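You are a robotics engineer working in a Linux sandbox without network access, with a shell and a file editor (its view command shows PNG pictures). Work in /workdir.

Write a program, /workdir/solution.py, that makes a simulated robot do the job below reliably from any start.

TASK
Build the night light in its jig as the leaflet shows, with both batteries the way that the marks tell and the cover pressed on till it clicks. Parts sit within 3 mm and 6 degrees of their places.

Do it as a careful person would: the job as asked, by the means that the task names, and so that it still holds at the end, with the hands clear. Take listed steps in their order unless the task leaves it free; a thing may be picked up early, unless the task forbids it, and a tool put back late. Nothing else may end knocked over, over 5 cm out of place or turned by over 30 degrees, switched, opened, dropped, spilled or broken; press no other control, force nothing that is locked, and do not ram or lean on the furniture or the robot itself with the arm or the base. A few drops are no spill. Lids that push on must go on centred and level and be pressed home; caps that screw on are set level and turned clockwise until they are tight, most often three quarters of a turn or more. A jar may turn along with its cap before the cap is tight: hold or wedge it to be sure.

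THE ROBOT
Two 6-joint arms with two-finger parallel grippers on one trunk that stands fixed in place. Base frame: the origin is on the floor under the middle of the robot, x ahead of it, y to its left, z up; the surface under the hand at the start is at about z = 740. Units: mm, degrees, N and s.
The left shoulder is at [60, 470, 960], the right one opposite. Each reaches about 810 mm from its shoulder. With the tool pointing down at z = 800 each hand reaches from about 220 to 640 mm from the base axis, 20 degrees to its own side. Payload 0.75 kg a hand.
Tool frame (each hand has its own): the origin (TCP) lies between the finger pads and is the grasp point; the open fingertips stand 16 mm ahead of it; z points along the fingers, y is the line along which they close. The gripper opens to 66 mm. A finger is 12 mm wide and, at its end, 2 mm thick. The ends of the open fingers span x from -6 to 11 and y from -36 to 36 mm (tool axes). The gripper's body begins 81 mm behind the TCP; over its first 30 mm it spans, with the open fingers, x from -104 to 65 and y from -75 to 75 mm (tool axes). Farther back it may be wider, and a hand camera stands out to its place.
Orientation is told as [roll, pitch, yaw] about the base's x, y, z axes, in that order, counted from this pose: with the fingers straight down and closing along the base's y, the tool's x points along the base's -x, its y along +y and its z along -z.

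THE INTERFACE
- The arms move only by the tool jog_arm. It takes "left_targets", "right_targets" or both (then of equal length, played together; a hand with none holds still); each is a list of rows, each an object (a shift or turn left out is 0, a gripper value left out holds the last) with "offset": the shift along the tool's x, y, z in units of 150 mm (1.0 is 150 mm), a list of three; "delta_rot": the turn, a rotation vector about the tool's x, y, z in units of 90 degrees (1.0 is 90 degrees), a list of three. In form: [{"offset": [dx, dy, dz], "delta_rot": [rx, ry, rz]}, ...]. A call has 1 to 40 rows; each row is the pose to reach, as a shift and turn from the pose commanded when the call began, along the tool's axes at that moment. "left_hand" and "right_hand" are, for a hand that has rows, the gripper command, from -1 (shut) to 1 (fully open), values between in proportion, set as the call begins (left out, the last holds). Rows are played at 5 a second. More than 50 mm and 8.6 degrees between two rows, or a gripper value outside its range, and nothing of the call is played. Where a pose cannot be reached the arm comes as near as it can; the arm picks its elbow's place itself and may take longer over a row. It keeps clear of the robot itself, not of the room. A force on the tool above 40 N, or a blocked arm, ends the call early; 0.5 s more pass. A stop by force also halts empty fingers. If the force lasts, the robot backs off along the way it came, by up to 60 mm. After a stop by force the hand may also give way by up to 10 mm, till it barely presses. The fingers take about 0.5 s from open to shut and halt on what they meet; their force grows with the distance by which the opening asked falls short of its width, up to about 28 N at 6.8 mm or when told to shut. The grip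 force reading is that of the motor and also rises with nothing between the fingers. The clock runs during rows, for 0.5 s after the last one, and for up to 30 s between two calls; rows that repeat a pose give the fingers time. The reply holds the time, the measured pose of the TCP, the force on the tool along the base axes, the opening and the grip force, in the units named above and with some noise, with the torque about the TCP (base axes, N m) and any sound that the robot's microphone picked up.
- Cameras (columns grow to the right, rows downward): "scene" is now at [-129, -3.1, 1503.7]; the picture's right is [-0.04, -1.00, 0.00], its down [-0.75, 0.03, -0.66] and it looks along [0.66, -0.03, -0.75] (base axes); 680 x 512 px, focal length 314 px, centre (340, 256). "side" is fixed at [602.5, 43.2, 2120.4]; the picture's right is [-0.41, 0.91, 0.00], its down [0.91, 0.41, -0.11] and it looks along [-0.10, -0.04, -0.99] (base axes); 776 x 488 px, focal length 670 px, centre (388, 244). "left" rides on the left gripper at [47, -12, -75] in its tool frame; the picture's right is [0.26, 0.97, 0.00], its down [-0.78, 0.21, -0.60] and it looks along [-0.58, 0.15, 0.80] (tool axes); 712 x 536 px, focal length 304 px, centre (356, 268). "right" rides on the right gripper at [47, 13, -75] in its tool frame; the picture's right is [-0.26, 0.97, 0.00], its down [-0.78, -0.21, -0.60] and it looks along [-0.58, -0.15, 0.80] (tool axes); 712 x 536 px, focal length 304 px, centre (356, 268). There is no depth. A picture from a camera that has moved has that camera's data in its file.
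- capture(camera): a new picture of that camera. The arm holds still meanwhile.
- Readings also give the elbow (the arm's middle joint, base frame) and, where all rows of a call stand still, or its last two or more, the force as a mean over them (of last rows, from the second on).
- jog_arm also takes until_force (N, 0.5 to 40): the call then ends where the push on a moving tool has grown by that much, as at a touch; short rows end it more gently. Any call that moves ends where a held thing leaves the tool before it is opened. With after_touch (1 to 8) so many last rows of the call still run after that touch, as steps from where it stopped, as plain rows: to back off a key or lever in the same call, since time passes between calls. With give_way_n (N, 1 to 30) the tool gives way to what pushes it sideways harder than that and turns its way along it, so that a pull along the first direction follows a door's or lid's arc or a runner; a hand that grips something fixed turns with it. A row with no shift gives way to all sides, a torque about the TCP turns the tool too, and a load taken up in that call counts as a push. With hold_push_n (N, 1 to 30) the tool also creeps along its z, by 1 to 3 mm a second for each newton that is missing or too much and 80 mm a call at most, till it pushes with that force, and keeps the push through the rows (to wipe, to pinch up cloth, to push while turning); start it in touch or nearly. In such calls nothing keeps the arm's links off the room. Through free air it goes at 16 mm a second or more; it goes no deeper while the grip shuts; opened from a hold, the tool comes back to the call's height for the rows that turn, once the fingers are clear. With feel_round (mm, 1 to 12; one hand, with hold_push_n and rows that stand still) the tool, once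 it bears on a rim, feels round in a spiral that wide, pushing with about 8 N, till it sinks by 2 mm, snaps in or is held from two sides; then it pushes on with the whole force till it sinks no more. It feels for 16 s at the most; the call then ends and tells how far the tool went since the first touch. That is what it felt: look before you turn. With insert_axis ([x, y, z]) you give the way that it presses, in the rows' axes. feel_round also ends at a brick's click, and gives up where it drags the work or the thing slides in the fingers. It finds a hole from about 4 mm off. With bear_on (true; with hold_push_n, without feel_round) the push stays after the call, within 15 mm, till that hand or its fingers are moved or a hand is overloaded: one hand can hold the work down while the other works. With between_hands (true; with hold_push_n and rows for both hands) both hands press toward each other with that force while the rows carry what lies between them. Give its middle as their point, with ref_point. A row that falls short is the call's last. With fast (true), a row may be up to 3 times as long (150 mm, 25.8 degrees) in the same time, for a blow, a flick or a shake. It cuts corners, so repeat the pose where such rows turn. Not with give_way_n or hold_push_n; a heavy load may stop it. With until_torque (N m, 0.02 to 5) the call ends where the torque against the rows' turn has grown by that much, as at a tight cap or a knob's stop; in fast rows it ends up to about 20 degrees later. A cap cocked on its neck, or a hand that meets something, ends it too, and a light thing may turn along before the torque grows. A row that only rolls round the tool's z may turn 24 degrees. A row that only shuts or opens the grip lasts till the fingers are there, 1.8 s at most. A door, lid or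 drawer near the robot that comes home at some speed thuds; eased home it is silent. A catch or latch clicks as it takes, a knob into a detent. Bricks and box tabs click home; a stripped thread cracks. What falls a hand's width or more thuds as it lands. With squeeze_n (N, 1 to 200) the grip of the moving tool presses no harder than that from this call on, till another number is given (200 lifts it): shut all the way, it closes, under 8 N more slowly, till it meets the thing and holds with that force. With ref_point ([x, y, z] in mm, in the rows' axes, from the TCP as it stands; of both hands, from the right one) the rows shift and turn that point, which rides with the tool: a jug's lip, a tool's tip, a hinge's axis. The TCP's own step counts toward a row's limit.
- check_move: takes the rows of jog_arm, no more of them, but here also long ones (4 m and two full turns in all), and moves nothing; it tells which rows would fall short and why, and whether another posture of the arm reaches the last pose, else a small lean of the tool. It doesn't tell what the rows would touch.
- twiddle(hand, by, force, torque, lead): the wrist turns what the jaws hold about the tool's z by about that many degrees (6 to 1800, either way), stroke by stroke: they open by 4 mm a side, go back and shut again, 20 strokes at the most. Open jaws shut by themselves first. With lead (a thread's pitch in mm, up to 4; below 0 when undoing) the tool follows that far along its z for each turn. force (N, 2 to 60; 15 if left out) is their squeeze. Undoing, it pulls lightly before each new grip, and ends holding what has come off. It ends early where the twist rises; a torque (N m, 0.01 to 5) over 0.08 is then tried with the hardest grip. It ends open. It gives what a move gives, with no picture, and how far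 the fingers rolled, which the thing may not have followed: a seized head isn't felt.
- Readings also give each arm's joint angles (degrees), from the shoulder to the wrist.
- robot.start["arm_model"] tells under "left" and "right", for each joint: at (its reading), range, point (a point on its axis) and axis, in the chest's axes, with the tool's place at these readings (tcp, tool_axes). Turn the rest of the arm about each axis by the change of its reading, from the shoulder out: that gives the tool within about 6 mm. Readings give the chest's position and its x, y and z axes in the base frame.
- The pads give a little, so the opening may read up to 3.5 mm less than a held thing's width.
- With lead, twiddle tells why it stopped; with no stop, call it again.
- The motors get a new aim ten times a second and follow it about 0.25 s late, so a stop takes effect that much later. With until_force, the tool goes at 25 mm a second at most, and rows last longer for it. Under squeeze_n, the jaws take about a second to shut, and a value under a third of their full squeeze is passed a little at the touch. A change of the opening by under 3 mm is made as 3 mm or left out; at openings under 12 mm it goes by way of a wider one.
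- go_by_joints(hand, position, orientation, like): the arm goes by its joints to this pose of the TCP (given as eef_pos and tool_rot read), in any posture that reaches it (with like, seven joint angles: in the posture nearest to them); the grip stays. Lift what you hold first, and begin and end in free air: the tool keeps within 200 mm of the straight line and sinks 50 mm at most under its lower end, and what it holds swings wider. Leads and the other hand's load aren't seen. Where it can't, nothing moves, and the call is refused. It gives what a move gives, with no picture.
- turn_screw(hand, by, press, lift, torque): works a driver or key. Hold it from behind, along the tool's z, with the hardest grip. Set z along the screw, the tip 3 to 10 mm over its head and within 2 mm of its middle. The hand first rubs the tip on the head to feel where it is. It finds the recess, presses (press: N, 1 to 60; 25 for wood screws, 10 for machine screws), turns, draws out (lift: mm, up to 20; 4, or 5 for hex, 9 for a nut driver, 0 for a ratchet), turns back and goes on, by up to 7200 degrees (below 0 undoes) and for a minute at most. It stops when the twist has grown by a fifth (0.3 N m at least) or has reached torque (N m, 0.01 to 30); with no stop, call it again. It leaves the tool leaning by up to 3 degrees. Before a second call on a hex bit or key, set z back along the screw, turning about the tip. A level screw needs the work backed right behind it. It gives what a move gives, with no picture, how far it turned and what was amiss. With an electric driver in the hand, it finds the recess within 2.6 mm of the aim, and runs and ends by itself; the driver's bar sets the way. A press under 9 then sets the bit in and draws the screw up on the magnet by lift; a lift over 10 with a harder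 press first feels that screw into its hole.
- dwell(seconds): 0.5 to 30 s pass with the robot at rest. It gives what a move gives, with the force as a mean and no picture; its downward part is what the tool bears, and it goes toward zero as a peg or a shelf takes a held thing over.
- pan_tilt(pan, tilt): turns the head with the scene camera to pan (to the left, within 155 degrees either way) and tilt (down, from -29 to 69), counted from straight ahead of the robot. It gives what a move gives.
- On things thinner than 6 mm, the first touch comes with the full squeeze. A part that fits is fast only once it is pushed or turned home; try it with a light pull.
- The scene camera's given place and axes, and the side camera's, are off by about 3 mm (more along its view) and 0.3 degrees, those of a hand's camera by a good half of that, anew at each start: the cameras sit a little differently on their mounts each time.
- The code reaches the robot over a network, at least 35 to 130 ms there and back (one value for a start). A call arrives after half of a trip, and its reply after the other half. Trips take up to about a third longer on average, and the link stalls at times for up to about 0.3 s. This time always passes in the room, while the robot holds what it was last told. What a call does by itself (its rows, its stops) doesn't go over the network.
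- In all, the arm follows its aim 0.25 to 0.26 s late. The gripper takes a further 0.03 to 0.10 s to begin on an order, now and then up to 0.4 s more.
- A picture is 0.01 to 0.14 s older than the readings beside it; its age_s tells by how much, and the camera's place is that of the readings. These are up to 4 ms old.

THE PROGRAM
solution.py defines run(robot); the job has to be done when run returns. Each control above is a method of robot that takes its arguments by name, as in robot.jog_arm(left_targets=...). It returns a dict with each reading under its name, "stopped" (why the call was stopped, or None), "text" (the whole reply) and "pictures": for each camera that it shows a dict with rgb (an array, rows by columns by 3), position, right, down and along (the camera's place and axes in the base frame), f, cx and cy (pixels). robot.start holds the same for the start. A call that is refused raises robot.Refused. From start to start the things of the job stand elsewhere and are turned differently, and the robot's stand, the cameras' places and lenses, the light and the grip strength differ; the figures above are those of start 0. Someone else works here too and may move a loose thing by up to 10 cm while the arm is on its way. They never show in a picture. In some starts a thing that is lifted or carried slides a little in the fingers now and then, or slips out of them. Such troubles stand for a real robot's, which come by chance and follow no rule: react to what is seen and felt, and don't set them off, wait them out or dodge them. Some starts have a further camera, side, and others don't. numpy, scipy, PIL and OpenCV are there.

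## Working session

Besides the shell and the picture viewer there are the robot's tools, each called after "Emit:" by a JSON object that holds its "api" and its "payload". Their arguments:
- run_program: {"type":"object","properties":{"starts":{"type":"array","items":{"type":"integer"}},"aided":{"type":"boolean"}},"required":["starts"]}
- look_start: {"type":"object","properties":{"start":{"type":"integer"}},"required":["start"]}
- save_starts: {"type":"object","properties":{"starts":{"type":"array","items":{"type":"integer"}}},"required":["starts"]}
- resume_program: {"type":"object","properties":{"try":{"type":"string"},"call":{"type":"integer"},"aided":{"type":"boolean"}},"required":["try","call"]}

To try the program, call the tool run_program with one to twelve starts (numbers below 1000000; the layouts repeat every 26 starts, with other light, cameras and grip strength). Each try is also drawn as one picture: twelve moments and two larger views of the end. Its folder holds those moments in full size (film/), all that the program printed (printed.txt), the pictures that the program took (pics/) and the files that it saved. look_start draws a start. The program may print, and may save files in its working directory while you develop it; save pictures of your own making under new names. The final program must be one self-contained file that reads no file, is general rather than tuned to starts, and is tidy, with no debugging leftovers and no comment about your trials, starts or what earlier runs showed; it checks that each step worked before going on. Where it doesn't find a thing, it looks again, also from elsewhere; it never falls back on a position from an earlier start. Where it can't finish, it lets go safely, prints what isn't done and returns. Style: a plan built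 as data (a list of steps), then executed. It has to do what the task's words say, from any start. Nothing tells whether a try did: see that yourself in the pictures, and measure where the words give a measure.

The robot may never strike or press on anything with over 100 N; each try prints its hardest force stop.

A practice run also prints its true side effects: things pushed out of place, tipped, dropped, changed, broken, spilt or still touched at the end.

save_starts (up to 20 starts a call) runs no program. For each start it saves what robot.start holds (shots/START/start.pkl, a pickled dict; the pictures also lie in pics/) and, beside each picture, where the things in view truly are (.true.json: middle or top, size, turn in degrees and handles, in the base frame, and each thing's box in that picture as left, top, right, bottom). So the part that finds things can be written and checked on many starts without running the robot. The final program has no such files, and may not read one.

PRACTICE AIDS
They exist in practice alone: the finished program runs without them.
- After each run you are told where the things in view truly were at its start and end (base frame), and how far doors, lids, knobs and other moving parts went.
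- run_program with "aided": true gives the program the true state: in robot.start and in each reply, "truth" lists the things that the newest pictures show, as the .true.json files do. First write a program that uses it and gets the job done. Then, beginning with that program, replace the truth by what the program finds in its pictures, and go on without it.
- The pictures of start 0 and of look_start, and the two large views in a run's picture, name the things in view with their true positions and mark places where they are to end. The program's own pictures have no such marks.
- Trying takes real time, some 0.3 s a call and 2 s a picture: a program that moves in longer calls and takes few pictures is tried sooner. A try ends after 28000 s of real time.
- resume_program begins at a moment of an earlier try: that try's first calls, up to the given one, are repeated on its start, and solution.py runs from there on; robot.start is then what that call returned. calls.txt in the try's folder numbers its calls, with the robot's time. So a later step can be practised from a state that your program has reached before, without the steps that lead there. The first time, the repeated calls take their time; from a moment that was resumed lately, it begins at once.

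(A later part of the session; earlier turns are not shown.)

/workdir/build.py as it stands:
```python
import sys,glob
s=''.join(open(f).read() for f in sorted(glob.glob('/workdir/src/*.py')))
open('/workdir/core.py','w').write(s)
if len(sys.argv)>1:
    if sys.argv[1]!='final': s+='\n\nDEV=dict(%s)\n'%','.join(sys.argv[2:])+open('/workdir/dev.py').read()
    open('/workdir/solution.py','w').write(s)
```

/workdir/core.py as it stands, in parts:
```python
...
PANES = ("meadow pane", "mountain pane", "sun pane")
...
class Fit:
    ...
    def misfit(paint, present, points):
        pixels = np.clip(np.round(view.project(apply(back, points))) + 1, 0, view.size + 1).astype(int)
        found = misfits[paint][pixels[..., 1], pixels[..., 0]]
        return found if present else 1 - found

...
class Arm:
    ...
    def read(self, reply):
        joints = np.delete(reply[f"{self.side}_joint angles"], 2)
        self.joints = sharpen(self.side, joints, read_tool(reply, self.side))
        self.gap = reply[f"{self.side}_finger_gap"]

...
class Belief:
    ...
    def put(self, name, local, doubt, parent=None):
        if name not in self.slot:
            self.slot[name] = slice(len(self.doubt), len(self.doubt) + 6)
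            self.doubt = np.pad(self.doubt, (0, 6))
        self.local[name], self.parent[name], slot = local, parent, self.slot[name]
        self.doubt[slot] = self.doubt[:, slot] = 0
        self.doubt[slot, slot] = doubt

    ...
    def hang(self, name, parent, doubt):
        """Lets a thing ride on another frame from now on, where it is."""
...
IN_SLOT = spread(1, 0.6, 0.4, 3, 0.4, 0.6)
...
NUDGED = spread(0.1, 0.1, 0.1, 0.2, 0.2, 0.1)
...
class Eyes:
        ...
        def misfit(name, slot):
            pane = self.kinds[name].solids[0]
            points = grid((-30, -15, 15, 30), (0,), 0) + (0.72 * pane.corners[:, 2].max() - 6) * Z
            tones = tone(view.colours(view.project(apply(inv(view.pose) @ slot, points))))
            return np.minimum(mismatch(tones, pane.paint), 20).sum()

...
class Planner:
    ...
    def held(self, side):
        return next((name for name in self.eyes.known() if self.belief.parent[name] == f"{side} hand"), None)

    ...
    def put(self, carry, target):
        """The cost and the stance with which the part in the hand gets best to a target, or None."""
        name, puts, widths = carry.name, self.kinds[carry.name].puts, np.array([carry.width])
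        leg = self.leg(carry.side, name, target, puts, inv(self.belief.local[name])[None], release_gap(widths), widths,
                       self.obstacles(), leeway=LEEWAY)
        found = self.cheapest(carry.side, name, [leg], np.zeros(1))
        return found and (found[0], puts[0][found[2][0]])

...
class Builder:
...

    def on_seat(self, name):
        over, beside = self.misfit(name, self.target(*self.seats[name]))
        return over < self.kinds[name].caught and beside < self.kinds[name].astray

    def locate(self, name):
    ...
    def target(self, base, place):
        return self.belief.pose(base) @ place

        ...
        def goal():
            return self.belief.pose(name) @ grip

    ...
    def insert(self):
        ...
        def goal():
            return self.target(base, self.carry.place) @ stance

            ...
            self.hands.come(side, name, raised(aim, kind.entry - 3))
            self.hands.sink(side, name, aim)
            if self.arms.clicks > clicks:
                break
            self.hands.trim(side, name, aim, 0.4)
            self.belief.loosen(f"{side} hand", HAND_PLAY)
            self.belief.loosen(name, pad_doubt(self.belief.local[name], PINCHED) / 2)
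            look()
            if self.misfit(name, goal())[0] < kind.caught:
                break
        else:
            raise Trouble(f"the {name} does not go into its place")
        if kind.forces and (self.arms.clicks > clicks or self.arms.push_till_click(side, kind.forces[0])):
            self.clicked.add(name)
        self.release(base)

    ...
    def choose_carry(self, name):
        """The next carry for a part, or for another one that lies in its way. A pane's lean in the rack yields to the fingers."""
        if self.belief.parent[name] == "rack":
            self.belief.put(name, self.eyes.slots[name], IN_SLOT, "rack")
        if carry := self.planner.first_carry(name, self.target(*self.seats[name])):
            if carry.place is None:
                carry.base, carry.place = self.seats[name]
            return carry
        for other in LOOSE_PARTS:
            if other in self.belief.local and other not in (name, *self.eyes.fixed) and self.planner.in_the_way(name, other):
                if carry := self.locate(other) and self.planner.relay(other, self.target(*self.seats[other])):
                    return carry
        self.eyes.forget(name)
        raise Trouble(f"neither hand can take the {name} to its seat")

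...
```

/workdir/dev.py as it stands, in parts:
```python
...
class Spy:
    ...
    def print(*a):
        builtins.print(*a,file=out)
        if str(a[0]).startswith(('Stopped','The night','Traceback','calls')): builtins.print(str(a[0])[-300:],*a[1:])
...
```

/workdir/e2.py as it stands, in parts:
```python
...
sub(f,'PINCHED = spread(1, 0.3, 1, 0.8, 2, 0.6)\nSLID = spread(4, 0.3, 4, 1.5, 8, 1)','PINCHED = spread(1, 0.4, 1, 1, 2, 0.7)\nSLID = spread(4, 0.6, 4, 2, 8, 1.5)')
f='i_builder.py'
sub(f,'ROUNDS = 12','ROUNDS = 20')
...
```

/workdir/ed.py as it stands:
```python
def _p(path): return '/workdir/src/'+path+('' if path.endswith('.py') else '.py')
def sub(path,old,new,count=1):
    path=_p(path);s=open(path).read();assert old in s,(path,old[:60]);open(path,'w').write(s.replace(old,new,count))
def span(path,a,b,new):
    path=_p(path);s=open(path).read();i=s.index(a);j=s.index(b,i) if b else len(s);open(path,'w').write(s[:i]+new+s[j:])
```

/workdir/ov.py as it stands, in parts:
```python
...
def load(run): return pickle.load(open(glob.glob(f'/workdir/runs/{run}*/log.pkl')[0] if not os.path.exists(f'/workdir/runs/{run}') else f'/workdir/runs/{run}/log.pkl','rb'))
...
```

View /workdir/runs/049_start157/pics/000_side.png

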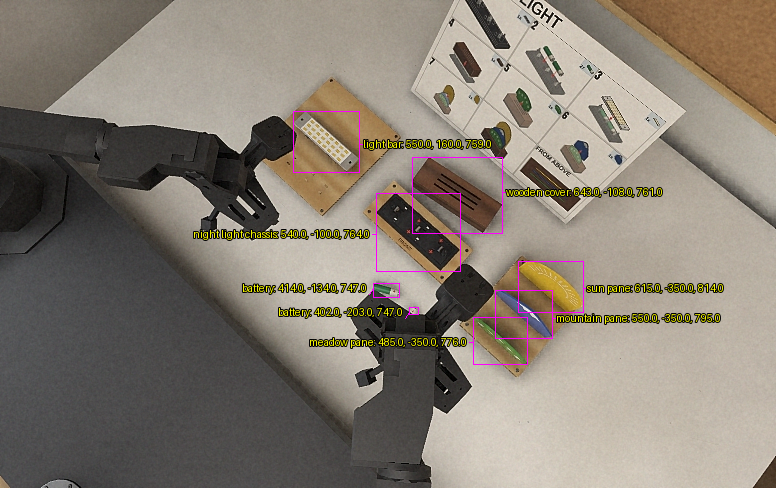

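View /workdir/runs/049_start157/pics/000_scene.png

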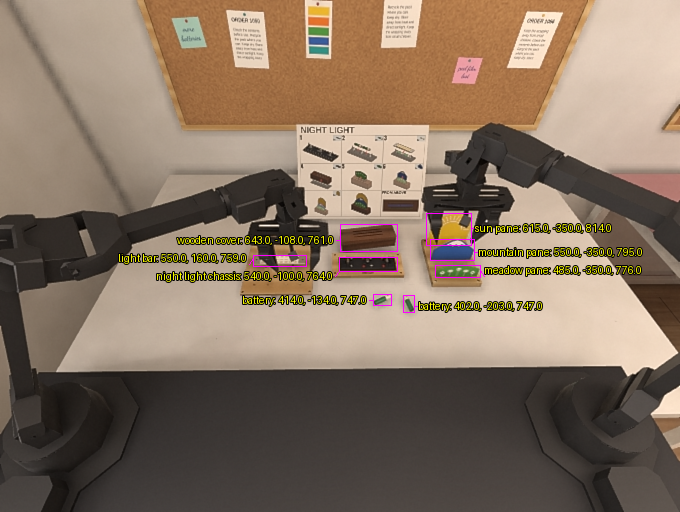

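```bash
cd /workdir && cp -r src old/src_048 && python - <<'P'
from ed import *
sub('i_builder','''    def on_seat(self, name):
        over, beside = self.misfit(name, self.target(*self.seats[name]))
        return over < self.kinds[name].caught and beside < self.kinds[name].astray
''','''    def is_caught(self, name, goal):
        over, beside = self.misfit(name, goal)
        return over < self.kinds[name].caught and beside < self.kinds[name].astray

    def on_seat(self, name):
        return self.is_caught(name, self.target(*self.seats[name]))
''')
sub('i_builder','''            if self.misfit(name, goal())[0] < kind.caught:
''','''            if self.is_caught(name, goal()):
''')
sub('i_builder','''            self.belief.put(name, self.eyes.slots[name], IN_SLOT, "rack")
        if carry :=''','''            self.belief.put(name, self.eyes.slots[name], IN_SLOT, "rack")
        elif name not in PANES:
            self.belief.hang(name, None, NUDGED)
        if carry :=''')
P
python build.py dev "resume=('048_start137',22)"; grep -n "^6[0-6]" runs/048_start137/calls.txt | cut -c1-150
```

```text
60:60 120.1 s jog_arm
61:61 122.3 s jog_arm
62:62 122.3 s capture
63:63 122.5 s capture
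64:64 124.1 s jog_arm
65:65 125.7 s jog_arm
66:66 125.7 s capture
```

Emit:
{"api": "resume_program", "payload": {"try": "048_start137", "call": 63, "aided": true}}

```text
start 137: the program ran to its end; ended at 729 s after 382 calls; force stops 0; side effects: none; picture: runs/050_start137/film.png
truly, at the start (base frame, mm): light bar middle [550.0, 160.0, 759.0], turned -90.0 degrees; meadow pane middle [485.0, -350.0, 776.0], turned -90.0 degrees; mountain pane middle [550.0, -350.0, 795.0], turned -90.0 degrees; sun pane middle [615.0, -350.0, 814.0], turned -90.0 degrees; battery middle [372.0, -186.0, 747.0], turned -10.0 degrees; battery middle [477.0, -41.0, 747.0], turned 113.0 degrees; wooden cover middle [386.0, 92.0, 766.0], turned -25.0 degrees; night light chassis middle [540.0, -100.0, 764.0], turned -90.0 degrees
truly, at the end (base frame, mm): light bar middle [539.0, -100.0, 777.0], turned -90.0 degrees; meadow pane middle [527.0, -100.0, 815.0], turned -90.0 degrees; mountain pane middle [540.0, -100.0, 834.0], turned -90.0 degrees; sun pane middle [551.0, -100.0, 852.0], turned -90.0 degrees; battery middle [540.0, -129.0, 765.0], turned -90.0 degrees; battery middle [540.0, -71.0, 765.0], turned -90.0 degrees; wooden cover middle [540.0, -100.0, 775.0], turned 90.0 degrees
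The night light is built.
calls 445 pictures 136 real 1037 cpu 59 MB 334
```

```bash
cd /workdir && ./sm.sh 050; sed -n 1,70p runs/050_start137/dev.txt | grep -v '~trim' | cut -c1-180
```

```text
050_start137 [firs] R1 {#72 the first battery is not where it was} R3r6. push+ [seco] R1. push+ [ligh] L1>rest R2. [cove] L0>rest R0 <!#235 jog_arm stopped in row 6 (right hand): the held thing left the tool; the commanded pose is now the measu> {#235 the right arm was stopped: stopped in row 6 (right hand): the held thing left} srch(56 cover True) R0. push+ [mead] R1. [moun] R1... [sun] R1.... UP UP [withdraw] | OK 
resumed at call 63
== 0 seat first battery #63
 - locate #63
 look 0 (#64) left
    ~0 first battery True 0.88 of 24 s0.1 moved [-0.  0.  0. -0. -0.  0.] vs truth [-3.2 -1.9 -0. ] 0.2
 look 1 (#65) right
    ~1 first battery True 0.79 of 71 s0.5 moved [-0.2  0.   0.1  0.1  0.5 -0.1] vs truth [-3.1 -1.8  0.1] 0.2
   misfit 1 over 13.6 beside 11.2 [-7.9  0.1  6.1  0.1 17.5 13.1] vs truth [-3.1 -1.8  0.1] 0.2
   ~travel #66 right [ 511. -101.  856.] q [ 37.  43.  65.   7.  58. 114.]
 look 2 (#68) right
    ?2 first battery True 0.70 of 58 s2.0 / 0.76 of 66 s1.6 moved [-6.4  1.3  0.2 -0.  -1.2 10.1] vs truth [-1.9 -3.5 -5.7] -3.2
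   misfit 2 over 0.8 beside 8.9 [-6.4  1.3  0.3 -0.  -1.2 10.1] vs truth [-1.9 -3.5 -5.7] -3.2
   misfit 2 over 0.8 beside 8.9 [-6.4  1.3  0.3 -0.  -1.2 10.1] vs truth [-1.9 -3.5 -5.7] -3.2
   plan first battery right w14/25 cost 1.3 along -2 z -2 lean -30 cam up roll 0  (1 s)
 - pick #68
   ~travel #70 right [538. -77. 806.] q [ 31.  60.  45.  29.  67. 102.]
 look 3 (#71) right
    ~3 first battery True 0.80 of 83 s3.3 moved [-1.8 -1.   4.7  0.  15.7  3.5] vs truth [-3.5 -1.7 -1.1] 0.2
   TROUBLE #72 the first battery is not where it was
 - locate #72
   ~travel #73 right [ 528. -102.  860.] q [34. 50. 50. 14. 71. 80.]
 look 4 (#75) right
    ~4 first battery True 0.93 of 66 s0.8 moved [-0.   0.1  0.4 -0.   1.1 -0.1] vs truth [-3.3 -1.8 -0.7] 0.2
    ~4 second battery True 0.74 of 23 s0.7 moved [ 3.2  4.9  0.  -0.  -0.   3. ] vs truth [-16.7   0.4   0.1] 1.5
   misfit 4 over 12.0 beside 11.2 [-8.   0.1  5.3 -1.5 15.6 13.4] vs truth [-3.3 -1.7 -0.7] 0.2
   misfit 4 over 12.0 beside 11.2 [-8.   0.1  5.3 -1.5 15.6 13.4] vs truth [-3.3 -1.7 -0.7] 0.2
   plan first battery right w14/25 cost 3.0 along -2 z -2 lean -30 cam up roll 6  (0 s)
 - pick #75
   ~travel #77 right [539. -75. 811.] q [27. 56. 60. 53. 57. 76.]
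 look 5 (#78) right
    ~5 first battery True 0.93 of 77 s0.7 moved [ 0.2 -0.   0.   0.   0.4  0.1] vs truth [-3.3 -1.9 -0.6] 0.3
 look 6 (#80) right
    ~6 first battery True 0.88 of 82 s0.6 moved [ 0.1 -0.   0.   0.   0.3  0. ] vs truth [-3.3 -1.9 -0.6] 0.3
 look 7 (#82) right
    ~7 first battery True 0.91 of 84 s0.4 moved [ 0.  -0.   0.   0.   0.2  0. ] vs truth [-3.3 -1.9 -0.6] 0.3
   gap 12.5 F 30.6 off plan [ 1.7 -0.  -1.4  0.  -0.1  0. ]
 - insert #88
   ~travel #89 right [538. -83. 811.] q [ 31.  54.  58.  31.  56. 106.]
   ~travel #90 left [543.  22. 848.] q [ 32.  56.  52.  51.  54. -43.]
   misfit 7 over 36.0 beside 1.4 [ 1.   1.  35.9  0.7  0.1 -0.1] vs truth [-3.5 -1.8  0. ] -0.4
 look 8 (#91) left
    ~8 first battery True 0.83 of 17 s0.3 moved [ 0.1 -0.   0.5  0.   1.3 -0. ] vs truth [-3.5 -1.9  0.5] -0.4
 look 9 (#92) right
    ~9 first battery True 0.79 of 75 s0.5 moved [-0.2 -0.1 -0.1 -0.  -0.4  0.2] vs truth [-3.4 -2.   0.5] -0.3
 look 10 (#94) left
    ?10 first battery True 0.64 of 18 s0.2 / 0.58 of 18 s0.2 moved [ 0.   0.   0.  -0.  -0.1  0. ] vs truth [-4.1 -2.1  0.6] -0.5
 look 11 (#95) right
    ~11 first battery True 0.78 of 73 s0.4 moved [ 0.  -0.  -0.1  0.  -0.3  0. ] vs truth [-4.  -2.1  0.7] -0.4
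 look 12 (#97) left
    ?12 first battery True 0.61 of 15 s0.1 / 0.62 of 16 s0.1 moved [ 0. -0.  0.  0. -0.  0.] vs truth [-3.3 -1.9 -0.2] -0.3
 look 13 (#98) right
    ~13 first battery True 0.79 of 72 s0.3 moved [-0.  -0.  -0.  -0.  -0.1  0. ] vs truth [-3.4 -2.  -0.1] -0.3
   peck [-0.4  0.4  4.8  0.3  0.1  0.2]
 look 14 (#102) left
    ~14 first battery True 0.81 of 20 s0.3 moved [-0.1  0.2 -0.   0.   0.1  0. ] vs truth [-4.  -1.3 -0.1] -0.1
 look 15 (#103) right
    ~15 first battery True 0.76 of 71 s0.3 moved [-0.1 -0.1  0.  -0.  -0.1  0. ] vs truth [-4.  -1.4  0.1] -0.1
   misfit 15 over 5.0 beside 0.8 [-0.4  0.6  5.   0.3  0.1  0.2] vs truth [-4.  -1.4  0.1] -0.1
   !#105 jog_arm 11 heard: snap
   pushed (6, 11) True moved [ 0.3 -0.6 -5.8]
 - release #106
== 1 seat second battery #108
 - locate #108
   ~travel #109 right [ 353. -224.  837.] q [ 33.  14. 120.  21.  39.  48.]
 look 16 (#111) right
```

```bash
cd /workdir && python build.py dev && tail -c 300 solution.py | head -3; grep -n "DEV=dict" solution.py
```

```text
age(0).ru_maxrss//1000)
        for l in G['looks']:
            for k in('before','after'):
2069:DEV=dict()
```

Emit:
{"api": "run_program", "payload": {"starts": [2008,146,147,148,149,150,151,152,153,154,155,168], "aided": true}}

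```text
start 2008: the program ran to its end; ended at 711 s after 423 calls; force stops 0; side effects: none; picture: runs/051_start2008/film.png
truly, at the start (base frame, mm): light bar middle [600.0, 260.0, 759.0], turned -90.0 degrees; meadow pane middle [535.0, -250.0, 776.0], turned -90.0 degrees; mountain pane middle [600.0, -250.0, 795.0], turned -90.0 degrees; sun pane middle [665.0, -250.0, 814.0], turned -90.0 degrees; battery middle [453.0, 90.0, 747.0], turned 44.0 degrees; battery middle [473.0, -106.0, 747.0], turned 133.0 degrees; wooden cover middle [670.0, 260.0, 769.0], turned -90.0 degrees; night light chassis middle [590.0, 0.0, 764.0], turned -90.0 degrees
truly, at the end (base frame, mm): light bar middle [589.0, -1.0, 778.0], turned -90.0 degrees; meadow pane middle [578.0, -1.0, 815.0], turned -90.0 degrees; mountain pane middle [589.0, -1.0, 834.0], turned -90.0 degrees; sun pane middle [602.0, 0.0, 852.0], turned -90.0 degrees; battery middle [590.0, 28.0, 766.0], turned -90.0 degrees; battery middle [590.0, -30.0, 765.0], turned -90.0 degrees; wooden cover middle [590.0, -1.0, 775.0], turned -90.0 degrees
The night light is built.
calls 423 pictures 148 real 1115 cpu 51 MB 280

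start 146: the program ran to its end; ended at 505 s after 304 calls; force stops 0; side effects: none; picture: runs/051_start146/film.png
truly, at the start (base frame, mm): light bar middle [550.0, 310.0, 759.0], turned -90.0 degrees; meadow pane middle [485.0, -200.0, 776.0], turned -90.0 degrees; mountain pane middle [550.0, -200.0, 795.0], turned -90.0 degrees; sun pane middle [615.0, -200.0, 814.0], turned -90.0 degrees; battery middle [620.0, 245.0, 755.0], turned -6.0 degrees; battery middle [736.0, 304.0, 747.0], turned 103.0 degrees; wooden cover middle [335.0, 29.0, 761.0], turned -67.0 degrees; night light chassis middle [540.0, 50.0, 764.0], turned -90.0 degrees
truly, at the end (base frame, mm): light bar middle [540.0, 50.0, 777.0], turned -91.0 degrees; meadow pane middle [528.0, 49.0, 815.0], turned -90.0 degrees; mountain pane middle [543.0, 50.0, 834.0], turned -90.0 degrees; sun pane middle [552.0, 50.0, 852.0], turned -90.0 degrees; battery middle [540.0, 21.0, 765.0], turned -90.0 degrees; battery middle [540.0, 79.0, 765.0], turned -89.0 degrees; wooden cover middle [540.0, 50.0, 775.0], turned 90.0 degrees
The night light is built.
calls 304 pictures 111 real 813 cpu 39 MB 270

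start 147: the program ran to its end; ended at 648 s after 348 calls; force stops 0; side effects: none; picture: runs/051_start147/film.png
truly, at the start (base frame, mm): light bar middle [550.0, 160.0, 759.0], turned -90.0 degrees; meadow pane middle [485.0, -350.0, 776.0], turned -90.0 degrees; mountain pane middle [550.0, -350.0, 795.0], turned -90.0 degrees; sun pane middle [615.0, -350.0, 814.0], turned -90.0 degrees; battery middle [418.0, -95.0, 747.0], turned 117.0 degrees; battery middle [613.0, -197.0, 747.0], turned 142.0 degrees; wooden cover middle [553.0, 342.0, 761.0], turned 2.0 degrees; night light chassis middle [540.0, -100.0, 764.0], turned -90.0 degrees
truly, at the end (base frame, mm): light bar middle [539.0, -99.0, 777.0], turned -90.0 degrees; meadow pane middle [528.0, -99.0, 815.0], turned -90.0 degrees; mountain pane middle [540.0, -99.0, 834.0], turned -90.0 degrees; sun pane middle [552.0, -99.0, 852.0], turned -90.0 degrees; battery middle [540.0, -71.0, 765.0], turned -90.0 degrees; battery middle [540.0, -129.0, 766.0], turned -90.0 degrees; wooden cover middle [540.0, -100.0, 775.0], turned -90.0 degrees
The night light is built.
calls 348 pictures 124 real 1009 cpu 74 MB 314

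start 148: the program ran to its end; ended at 532 s after 328 calls; force stops 0; side effects: none; picture: runs/051_start148/film.png
truly, at the start (base frame, mm): light bar middle [550.0, 260.0, 759.0], turned -90.0 degrees; meadow pane middle [485.0, -250.0, 776.0], turned -90.0 degrees; mountain pane middle [550.0, -250.0, 795.0], turned -90.0 degrees; sun pane middle [615.0, -250.0, 814.0], turned -90.0 degrees; battery middle [372.0, -8.0, 747.0], turned 156.0 degrees; battery middle [471.0, 149.0, 752.0], turned -75.0 degrees; wooden cover middle [705.0, 251.0, 767.0], turned -15.0 degrees; night light chassis middle [540.0, 0.0, 764.0], turned -90.0 degrees
truly, at the end (base frame, mm): light bar middle [540.0, -1.0, 778.0], turned -90.0 degrees; meadow pane middle [527.0, 0.0, 815.0], turned -90.0 degrees; mountain pane middle [540.0, -1.0, 834.0], turned -90.0 degrees; sun pane middle [551.0, 0.0, 852.0], turned -90.0 degrees; battery middle [540.0, -29.0, 766.0], turned -91.0 degrees; battery middle [540.0, 29.0, 765.0], turned -90.0 degrees; wooden cover middle [540.0, 0.0, 775.0], turned -90.0 degrees
The night light is built.
calls 328 pictures 120 real 843 cpu 37 MB 280

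start 149: the program ran to its end; ended at 681 s after 369 calls; force stops 0; side effects: none; picture: runs/051_start149/film.png
truly, at the start (base frame, mm): light bar middle [550.0, 160.0, 759.0], turned -90.0 degrees; meadow pane middle [485.0, -350.0, 776.0], turned -90.0 degrees; mountain pane middle [550.0, -350.0, 795.0], turned -90.0 degrees; sun pane middle [615.0, -350.0, 814.0], turned -90.0 degrees; battery middle [333.0, 159.0, 747.0], turned -72.0 degrees; battery middle [618.0, 276.0, 752.0], turned 80.0 degrees; wooden cover middle [664.0, 112.0, 769.0], turned 116.0 degrees; night light chassis middle [540.0, -100.0, 764.0], turned -90.0 degrees
truly, at the end (base frame, mm): light bar middle [540.0, -99.0, 777.0], turned -90.0 degrees; meadow pane middle [529.0, -99.0, 815.0], turned -90.0 degrees; mountain pane middle [540.0, -99.0, 834.0], turned -90.0 degrees; sun pane middle [553.0, -99.0, 852.0], turned -90.0 degrees; battery middle [540.0, -129.0, 765.0], turned -91.0 degrees; battery middle [540.0, -71.0, 765.0], turned -91.0 degrees; wooden cover middle [540.0, -100.0, 775.0], turned 90.0 degrees
The night light is built.
calls 369 pictures 127 real 1032 cpu 64 MB 322

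start 150: the program ran to its end; ended at 556 s after 329 calls; force stops 0; side effects: none; picture: runs/051_start150/film.png
truly, at the start (base frame, mm): light bar middle [550.0, 160.0, 759.0], turned -90.0 degrees; meadow pane middle [485.0, -350.0, 776.0], turned -90.0 degrees; mountain pane middle [550.0, -350.0, 795.0], turned -90.0 degrees; sun pane middle [615.0, -350.0, 814.0], turned -90.0 degrees; battery middle [440.0, -101.0, 747.0], turned 180.0 degrees; battery middle [360.0, 52.0, 747.0], turned -131.0 degrees; wooden cover middle [643.0, -114.0, 761.0], turned -95.0 degrees; night light chassis middle [540.0, -100.0, 764.0], turned -90.0 degrees
truly, at the end (base frame, mm): light bar middle [540.0, -100.0, 777.0], turned -90.0 degrees; meadow pane middle [528.0, -99.0, 815.0], turned -90.0 degrees; mountain pane middle [539.0, -99.0, 834.0], turned -90.0 degrees; sun pane middle [552.0, -99.0, 852.0], turned -90.0 degrees; battery middle [540.0, -129.0, 765.0], turned -90.0 degrees; battery middle [540.0, -71.0, 765.0], turned -90.0 degrees; wooden cover middle [540.0, -100.0, 775.0], turned -90.0 degrees
The night light is built.
calls 329 pictures 121 real 895 cpu 57 MB 312

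start 151: the program ran to its end; ended at 515 s after 313 calls; force stops 0; side effects: none; picture: runs/051_start151/film.png
truly, at the start (base frame, mm): light bar middle [550.0, 260.0, 759.0], turned -90.0 degrees; meadow pane middle [485.0, -250.0, 776.0], turned -90.0 degrees; mountain pane middle [550.0, -250.0, 795.0], turned -90.0 degrees; sun pane middle [615.0, -250.0, 814.0], turned -90.0 degrees; battery middle [457.0, 199.0, 755.0], turned -101.0 degrees; battery middle [362.0, -11.0, 747.0], turned 41.0 degrees; wooden cover middle [677.0, 296.0, 768.0], turned 28.0 degrees; night light chassis middle [540.0, 0.0, 764.0], turned -90.0 degrees
truly, at the end (base frame, mm): light bar middle [540.0, -1.0, 777.0], turned -90.0 degrees; meadow pane middle [528.0, -1.0, 815.0], turned -90.0 degrees; mountain pane middle [540.0, -1.0, 834.0], turned -90.0 degrees; sun pane middle [552.0, 0.0, 852.0], turned -90.0 degrees; battery middle [540.0, 29.0, 765.0], turned -91.0 degrees; battery middle [540.0, -29.0, 765.0], turned -90.0 degrees; wooden cover middle [540.0, 0.0, 775.0], turned -90.0 degrees
The night light is built.
calls 313 pictures 114 real 841 cpu 35 MB 273

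start 152: the program ran to its end; ended at 673 s after 385 calls; force stops 0; side effects: none; picture: runs/051_start152/film.png
truly, at the start (base frame, mm): light bar middle [550.0, 260.0, 759.0], turned -90.0 degrees; meadow pane middle [485.0, -250.0, 776.0], turned -90.0 degrees; mountain pane middle [550.0, -250.0, 795.0], turned -90.0 degrees; sun pane middle [615.0, -250.0, 814.0], turned -90.0 degrees; battery middle [451.0, 199.0, 755.0], turned 40.0 degrees; battery middle [432.0, 32.0, 747.0], turned 121.0 degrees; wooden cover middle [348.0, 84.0, 761.0], turned -88.0 degrees; night light chassis middle [540.0, 0.0, 764.0], turned -90.0 degrees
truly, at the end (base frame, mm): light bar middle [540.0, 0.0, 777.0], turned -90.0 degrees; meadow pane middle [528.0, 0.0, 815.0], turned -90.0 degrees; mountain pane middle [540.0, 0.0, 834.0], turned -90.0 degrees; sun pane middle [552.0, 1.0, 852.0], turned -90.0 degrees; battery middle [540.0, 29.0, 765.0], turned -90.0 degrees; battery middle [540.0, -29.0, 766.0], turned -90.0 degrees; wooden cover middle [540.0, 0.0, 775.0], turned -90.0 degrees
The night light is built.
calls 385 pictures 137 real 1064 cpu 56 MB 273

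start 153: the program ran to its end; ended at 350 s after 145 calls; force stops 0; side effects: none; picture: runs/051_start153/film.png
truly, at the start (base frame, mm): light bar middle [550.0, 260.0, 759.0], turned -90.0 degrees; meadow pane middle [485.0, -250.0, 776.0], turned -90.0 degrees; mountain pane middle [550.0, -250.0, 795.0], turned -90.0 degrees; sun pane middle [615.0, -250.0, 814.0], turned -90.0 degrees; battery middle [692.0, 266.0, 747.0], turned 154.0 degrees; battery middle [608.0, 252.0, 755.0], turned 88.0 degrees; wooden cover middle [326.0, 59.0, 761.0], turned 171.0 degrees
truly, at the end (base frame, mm): light bar middle [550.0, 260.0, 759.0], turned -90.0 degrees; meadow pane middle [485.0, -250.0, 776.0], turned -90.0 degrees; mountain pane middle [550.0, -250.0, 795.0], turned -90.0 degrees; sun pane middle [615.0, -250.0, 814.0], turned -90.0 degrees; battery middle [781.0, 314.0, 747.0], turned -78.0 degrees; battery middle [608.0, 252.0, 755.0], turned 88.0 degrees; wooden cover middle [326.0, 59.0, 761.0], turned 171.0 degrees
Stopped because neither hand can take the first battery to its seat. Not done: fit the first battery; fit the second battery; fit the light bar; fit the cover; fit the meadow pane; fit the mountain pane; fit the sun pane; take the hands clear
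calls 145 pictures 57 real 458 cpu 63 MB 207

start 154: the program ran to its end; ended at 570 s after 322 calls; force stops 0; side effects: none; picture: runs/051_start154/film.png
truly, at the start (base frame, mm): light bar middle [550.0, 260.0, 759.0], turned -90.0 degrees; meadow pane middle [485.0, -250.0, 776.0], turned -90.0 degrees; mountain pane middle [550.0, -250.0, 795.0], turned -90.0 degrees; sun pane middle [615.0, -250.0, 814.0], turned -90.0 degrees; battery middle [428.0, 55.0, 747.0], turned -21.0 degrees; battery middle [656.0, 128.0, 747.0], turned -98.0 degrees; wooden cover middle [632.0, 301.0, 769.0], turned -89.0 degrees; night light chassis middle [540.0, 0.0, 764.0], turned -90.0 degrees
truly, at the end (base frame, mm): light bar middle [539.0, 0.0, 777.0], turned -90.0 degrees; meadow pane middle [527.0, 0.0, 815.0], turned -90.0 degrees; mountain pane middle [539.0, 0.0, 834.0], turned -90.0 degrees; sun pane middle [552.0, 0.0, 852.0], turned -90.0 degrees; battery middle [540.0, -29.0, 765.0], turned -90.0 degrees; battery middle [540.0, 29.0, 766.0], turned -90.0 degrees; wooden cover middle [540.0, 0.0, 775.0], turned -90.0 degrees
The night light is built.
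calls 322 pictures 116 real 894 cpu 39 MB 274

start 155: the program ran to its end; ended at 619 s after 345 calls; force stops 0; side effects: none; picture: runs/051_start155/film.png
truly, at the start (base frame, mm): light bar middle [550.0, 160.0, 759.0], turned -90.0 degrees; meadow pane middle [485.0, -350.0, 776.0], turned -90.0 degrees; mountain pane middle [550.0, -350.0, 795.0], turned -90.0 degrees; sun pane middle [615.0, -350.0, 814.0], turned -90.0 degrees; battery middle [426.0, 258.0, 753.0], turned -5.0 degrees; battery middle [394.0, -29.0, 747.0], turned 85.0 degrees; wooden cover middle [690.0, 246.0, 765.0], turned 125.0 degrees; night light chassis middle [540.0, -100.0, 764.0], turned -90.0 degrees
truly, at the end (base frame, mm): light bar middle [541.0, -99.0, 777.0], turned -90.0 degrees; meadow pane middle [529.0, -99.0, 815.0], turned -90.0 degrees; mountain pane middle [540.0, -99.0, 834.0], turned -90.0 degrees; sun pane middle [552.0, -99.0, 852.0], turned -90.0 degrees; battery middle [540.0, -71.0, 765.0], turned -91.0 degrees; battery middle [540.0, -129.0, 765.0], turned -90.0 degrees; wooden cover middle [540.0, -100.0, 775.0], turned 90.0 degrees
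The night light is built.
calls 345 pictures 117 real 979 cpu 61 MB 313

start 168: the program ran to its end; ended at 681 s after 375 calls; force stops 0; side effects: none; picture: runs/051_start168/film.png
truly, at the start (base frame, mm): light bar middle [550.0, 160.0, 759.0], turned -90.0 degrees; meadow pane middle [485.0, -350.0, 776.0], turned -90.0 degrees; mountain pane middle [550.0, -350.0, 795.0], turned -90.0 degrees; sun pane middle [615.0, -350.0, 814.0], turned -90.0 degrees; battery middle [572.0, 321.0, 747.0], turned -75.0 degrees; battery middle [477.0, -157.0, 747.0], turned 61.0 degrees; wooden cover middle [649.0, 140.0, 769.0], turned -109.0 degrees; night light chassis middle [540.0, -100.0, 764.0], turned -90.0 degrees
truly, at the end (base frame, mm): light bar middle [539.0, -100.0, 777.0], turned -90.0 degrees; meadow pane middle [528.0, -100.0, 815.0], turned -90.0 degrees; mountain pane middle [540.0, -99.0, 834.0], turned -90.0 degrees; sun pane middle [552.0, -100.0, 852.0], turned -90.0 degrees; battery middle [539.0, -71.0, 766.0], turned -91.0 degrees; battery middle [540.0, -129.0, 765.0], turned -90.0 degrees; wooden cover middle [539.0, -100.0, 775.0], turned 90.0 degrees
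The night light is built.
calls 375 pictures 132 real 1089 cpu 99 MB 317
```

```bash
cd /workdir && ./sm.sh 051 | cut -c1-420; awk '/== 4 seat first/,0' runs/051_start153/dev.txt | grep -v '~trim' | cut -c1-190 | head -70
```

```text
051_start146 [firs] L8er-12>rest L0 [seco] L2. push+ [ligh] L0. [cove] L2r4. push+ [mead] R1. [moun] R2.. [sun] R2.. [withdraw] | OK 
051_start147 [firs] R1. push+ [seco] R1. push+ [ligh] L1>rest <!#110 jog_arm stopped in row 8 (left hand): the held thing left the tool; the commanded pose is now the measur> {#110 the left arm was stopped: stopped in row 8 (left hand): the held thing left t} L1>rest R1. [cove] L0>rest R0. push+ [mead] R0. [moun] R0. [sun] R0. UP [withdraw] | OK 
051_start148 [firs] L3 {#30 the first battery is not where it was} L3.. push- push+ [seco] R1. push- push+ [ligh] L1. [cove] L2. push+ [mead] R1. [moun] R1. [sun] R1... [withdraw] | OK 
051_start149 [firs] L0>rest {#30 the first battery is not where it was} L0r-6>rest R1. push+ [seco] R6r12. push- push+ [ligh] L1>rest R2. [cove] L1>rest R0. push+ [mead] R0.. [moun] R0. [sun] R0. [withdraw] | OK 
051_start150 [firs] R1. push+ [seco] R0. push+ [ligh] L1>rest R1.. [cove] R5r4. push+ [mead] R0... [moun] R0. UP [sun] R0. [withdraw] | OK 
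051_start151 [firs] L2r6. push- push+ [seco] L6r-6. push- push+ [ligh] L1. [cove] L1. push+ [mead] R1. [moun] R1. [sun] R2.. [withdraw] | OK 
051_start152 [firs] L19er25>rest L3. push+ [seco] srch(26 second battery True) L5. push+ [ligh] L1. [cove] R1 <!#171 jog_arm stopped in row 10 (right hand): the held thing left the tool; the commanded pose is now the meas> {#171 the right arm was stopped: stopped in row 10 (right hand): the held thing lef} srch(57 cover True) L2. push+ [mead] R1. [moun] R1. [sun] R1... UP UP UP [withdraw] | OK 
051_start153 [firs] s1 L2>rest {#30 the first battery is not where it was} srch(11 first battery True) {#34 neither hand can take the first battery to its seat} {#39 neither hand can take the first battery to its seat} {#44 neither hand can take the first battery to its seat} {#49 neither hand can take the first battery to its seat} {#54 neither hand can take the first battery to its seat} {#59 neither hand can take 
051_start154 [firs] L12er-6>rest L2. push+ [seco] R7r18 {#92 the second battery is not where it was} L5r6. push+ [ligh] L2r3. [cove] L1. push+ [mead] R1. [moun] R1... [sun] R1. [withdraw] | OK 
051_start155 [firs] L0>rest R0. push+ [seco] R0 [ligh] L1>rest R1. [cove] L2>rest R0. push+ [mead] R0. [moun] R0. [sun] R0. [withdraw] | OK 
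051_start168 [firs] L0>rest R1 [seco] R3r-6. push+ [ligh] L1>rest <!#126 jog_arm stopped in row 6 (left hand): the held thing left the tool; the commanded pose is now the measur> {#126 the left arm was stopped: stopped in row 6 (left hand): the held thing left t} srch(40 light bar True) L5>rest R1. [cove] L43r23 {#206 the cover can't be seen in the hand} {#210 the left arm can't get there from where it stands} ASIDE 
051_start2008 [firs] L6. push- push+ [seco] R5 {#78 the second battery is not where it was} srch(27 second battery True) L1>rest R6. push- push+ [ligh] L13r6. [cove] L14r8. push- push+ [mead] R5... [moun] R6.. UP [sun] R16r4. UP UP [withdraw] | OK 
== 4 seat first battery #24
 - locate #24
   ~travel #25 left [673. 310. 827.] q [ 7. 55. 52. 31. 56. 54.]
 look 9 (#26) left
    ~9 first battery True 0.95 of 37 s1.3 moved [-2.5  2.2 -1.1  0.1  0.1 -8.7] vs truth [18.9 -5.4  0.1] -0.3
    ?whiter -0.44 look 9
    ~9 first battery True 0.79 of 41 s0.8 moved [-1.1  0.2 -1.5 -0.1 -0.3  0.7] vs truth [5.5 1.1 0. ] 0.2
    ?9 light bar False 0.16 of 126 s1.9 / 0.58 of 135 s0.4 moved [0. 0. 0. 0. 0. 0.] vs truth [ 2.9  2.1 -1.5] -0.4
   search 9 light bar False 
    ~9 second battery True 0.76 of 74 s0.3 moved [-0.3 -1.2 -0.4 -0.  -0.  -1.1] vs truth [ 5.1  0.9 -0.1] 0.9
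   plan first battery left w14/25 cost 2.3 along -2 z -2 lean -30 cam down roll 0 REST [340. 180.] 30 (4 s)
 - pick #26
   ~travel #28 left [695. 270. 792.] q [ 16.  58.  52.   7.  40. -14.]
 look 10 (#29) left
    ?10 first battery False 0.00 of 55 s0.2 / 0.00 of 53 s0.5 moved [0. 0. 0. 0. 0. 0.] vs truth [89.3 15.  -8. ] 66.2
   TROUBLE #30 the first battery is not where it was
 - locate #30
   ~travel #31 left [663. 242. 837.] q [ 29.  60.  41. -30.  65. -52.]
 look 11 (#33) left
    ?11 first battery False 0.00 of 40 s0.1 / 0.00 of 39 s0.6 moved [0. 0. 0. 0. 0. 0.] vs truth [89.3 15.  -8. ] 66.4
    ~11 second battery True 0.84 of 64 s1.0 moved [ 0.4 -0.4  0.1  0.   0.   0.1] vs truth [ 5.6  0.8 -0.1] 1.1
   search 11 first battery True [788.2 316.5 745.5]
 look 12 (#34) left
    ~12 first battery True 1.00 of 39 s0.2 moved [ 0.1 -1.1  1.1 -0.1 -0.5 -0.3] vs truth [ 6.4  2.2 -0. ] -0.4
    ~whiter 0.33
   TROUBLE #34 neither hand can take the first battery to its seat
 - locate #34
   ~travel #35 left [ 418.  470. 1036.] q [ 0.  0. 95.  0. 85.  0.]
 survey 13 (#37) first  784 329 100
   ~travel #38 left [727. 354. 826.] q [ 6. 59. 45. 17. 48. 88.]
 look 14 (#39) left
    ~14 first battery True 1.00 of 45 s0.5 moved [ 1.9  0.8 -0.3  0.1 -0.   1.7] vs truth [ 2.3 17.1  0.1] -0.7
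    ?whiter -0.38 look 14
    ~14 first battery True 1.00 of 41 s0.8 moved [-0.   0.3 -0.4 -0.   0.1  0.4] vs truth [5.8 1.4 0. ] -0.2
   TROUBLE #39 neither hand can take the first battery to its seat
 - locate #39
   ~travel #40 left [ 419.  470. 1035.] q [ 0.  0. 95.  0. 85.  0.]
 survey 15 (#42) first  784 330 101
   ~travel #43 left [726. 355. 827.] q [ 6. 59. 45. 17. 48. 88.]
 look 16 (#44) left
    ~16 first battery True 1.00 of 45 s0.4 moved [ 1.7  0.6 -0.   0.   0.   1. ] vs truth [ 2.4 17.2  0.1] -0.5
    ?whiter -0.43 look 16
    ~16 first battery True 1.00 of 41 s0.6 moved [ 0.2  0.2 -0.3 -0.   0.1  0.3] vs truth [5.8 1.4 0. ] -0.2
   TROUBLE #44 neither hand can take the first battery to its seat
 - locate #44
   ~travel #45 left [ 418.  469. 1036.] q [ 0.  0. 95.  0. 85.  0.]
 survey 17 (#47) first  784 329 100
   ~travel #48 left [728. 354. 829.] q [ 6. 59. 45. 17. 48. 88.]
 look 18 (#49) left
    ~18 first battery True 1.00 of 45 s0.4 moved [ 1.7  0.6 -0.1  0.  -0.   1.7] vs truth [ 2.4 17.   0.1] -0.3
    ?whiter -0.43 look 18
    ~18 first battery True 0.99 of 41 s0.6 moved [ 0.1  0.2 -0.3 -0.   0.1  0.2] vs truth [5.9 1.3 0. ] -0.2
   TROUBLE #49 neither hand can take the first battery to its seat
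 - locate #49
   ~travel #50 left [ 417.  470. 1035.] q [ 0.  0. 95.  0. 85.  0.]
 survey 19 (#52) first  784 329 100
   ~travel #53 left [727. 355. 827.] q [ 6. 59. 45. 17. 48. 88.]
 look 20 (#54) left
    ~20 first battery True 1.00 of 45 s0.4 moved [ 1.5  0.2 -0.2  0.  -0.   1.4] vs truth [ 2.7 16.9  0.1] -0.2
    ?whiter -0.43 look 20
    ~20 first battery True 1.00 of 41 s0.7 moved [ 0.   0.1 -0.3 -0.   0.1  0. ] vs truth [6.1 1.2 0. ] -0.1
   TROUBLE #54 neither hand can take the first battery to its seat
 - locate #54
   ~travel #55 left [ 418.  470. 1037.] q [ 0.  0. 95.  0. 85.  0.]
 survey 21 (#57) first  784 330 101
   ~travel #58 left [725. 354. 826.] q [ 6. 59. 45. 17. 48. 88.]
 look 22 (#59) left
    ~22 first battery True 1.00 of 45 s0.4 moved [ 1.6  0.3 -0.   0.   0.   1.3] vs truth [ 2.6 17.   0.1] -0.1
    ?whiter -0.40 look 22
    ~22 first battery True 1.00 of 41 s0.5 moved [ 0.1  0.1 -0.2 -0.   0.1 -0. ] vs truth [6.  1.3 0. ] -0.1
```

View /workdir/runs/051_start153/film.png

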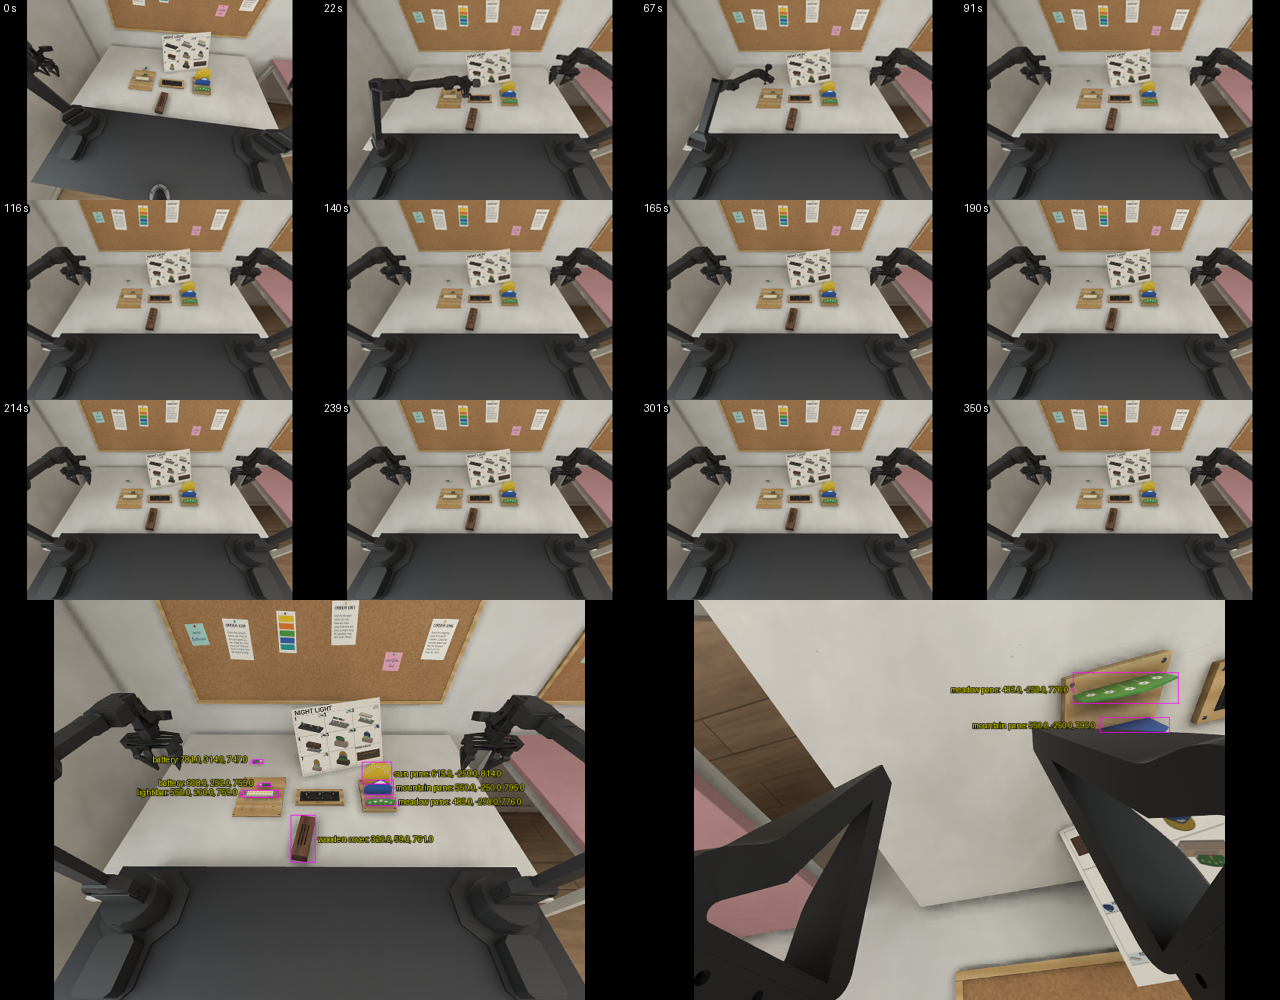

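```bash
cd /workdir && cat > t_moved.py <<'P'
import glob,pickle,numpy as np,sys
n=0
for d in sorted(glob.glob('runs/0[2345]*_start*')):
    if int(d[5:8])<19: continue
    try:
        txt=open(d+'/dev.txt').read()
        if txt.startswith('resumed'): continue
        L=pickle.load(open(d+'/log.pkl','rb'))['looks']
    except Exception as e: continue
    n+=1;prev={};held=set()
    for i,l in enumerate(L):
        c=l['before']['extra'].get('carry')
        if c: held.add(c['name'].split()[-1])
        for t in l['truth'] or []:
            k=t['name'].split()[-1];p=np.array(t['centre'])
            if k=='pane' or k=='chassis': continue
            cur=[np.array(u['centre']) for u in l['truth'] if u['name']==t['name']]
            olds=prev.setdefault(k,[])
            if any(np.linalg.norm(p-o)<15 for o in olds): continue
            full=len(olds)>=(2 if k=='battery' else 1)
            if full and not c and not (len(sys.argv)<2 and k in held and k!='battery') and p[2]<775:
                o=min((o for o in olds if not any(np.linalg.norm(o-q)<15 for q in cur)),key=lambda o:np.linalg.norm(o-p),default=None)
                if o is not None and np.linalg.norm(o-p)<110 and o[2]<772 and not (k in held and i>12 and abs(p[2]-765)<3):
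                    r=lambda p:min(np.hypot(p[0]-60,p[1]-s*470) for s in(1,-1))
                    print(d[5:],int(d.split('start')[1])%26,'look',i,k,o,'->',p,'d %.0f r %.0f -> %.0f'%(np.linalg.norm(p-o),r(o),r(p)),'held' if k in held else '')
            olds.append(p)
print(n)
P
python t_moved.py
```

```text
022_start33 7 look 9 cover [386.  92. 766.] -> [327. 106. 761.] d 61 r 499 -> 451 
022_start37 11 look 5 cover [404. 104. 766.] -> [352. 107. 761.] d 52 r 502 -> 466 
022_start37 11 look 25 battery [487. -14. 747.] -> [488.  15. 747.] d 29 r 625 -> 625 held
022_start37 11 look 32 battery [488.  15. 747.] -> [488.  33. 747.] d 18 r 625 -> 612 held
022_start44 18 look 39 bar [550. 260. 759.] -> [591. 209. 751.] d 66 r 533 -> 592 
022_start60 8 look 13 battery [412.  53. 747.] -> [381.  20. 747.] d 45 r 546 -> 553 
023_start51 25 look 58 cover [690. 246. 765.] -> [757. 222. 761.] d 71 r 669 -> 740 
023_start62 10 look 22 battery [442.  35. 747.] -> [350.  55. 747.] d 94 r 579 -> 506 held
023_start66 14 look 63 cover [454. 207. 766.] -> [378. 260. 761.] d 93 r 474 -> 381 
027_start66 14 look 61 cover [454. 207. 766.] -> [445. 191. 761.] d 19 r 474 -> 475 
028_start64 12 look 15 battery [340.   1. 747.] -> [420. -73. 747.] d 109 r 546 -> 536 held
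028_start92 14 look 58 cover [454. 207. 766.] -> [413. 297. 761.] d 99 r 474 -> 393 
029_start105 1 look 26 battery [ 402. -203.  747.] -> [ 357. -270.  747.] d 81 r 434 -> 358 held
044_start127 23 look 10 battery [692. 266. 747.] -> [720. 219. 747.] d 55 r 664 -> 706 
048_start132 2 look 10 battery [478. 407. 747.] -> [396. 386. 747.] d 85 r 423 -> 346 
048_start139 9 look 56 cover [666. 341. 766.] -> [650. 342. 767.] d 16 r 620 -> 604 
051_start152 22 look 26 battery [432.  32. 747.] -> [446. 103. 747.] d 72 r 575 -> 533 held
051_start153 23 look 10 battery [692. 266. 747.] -> [781. 314. 747.] d 101 r 664 -> 738 
051_start168 12 look 40 bar [550. 160. 759.] -> [500. 115. 754.] d 67 r 580 -> 565 
051_start2008 6 look 26 battery [ 473. -106.  747.] -> [455. -11. 747.] d 97 r 551 -> 606 held
108
```

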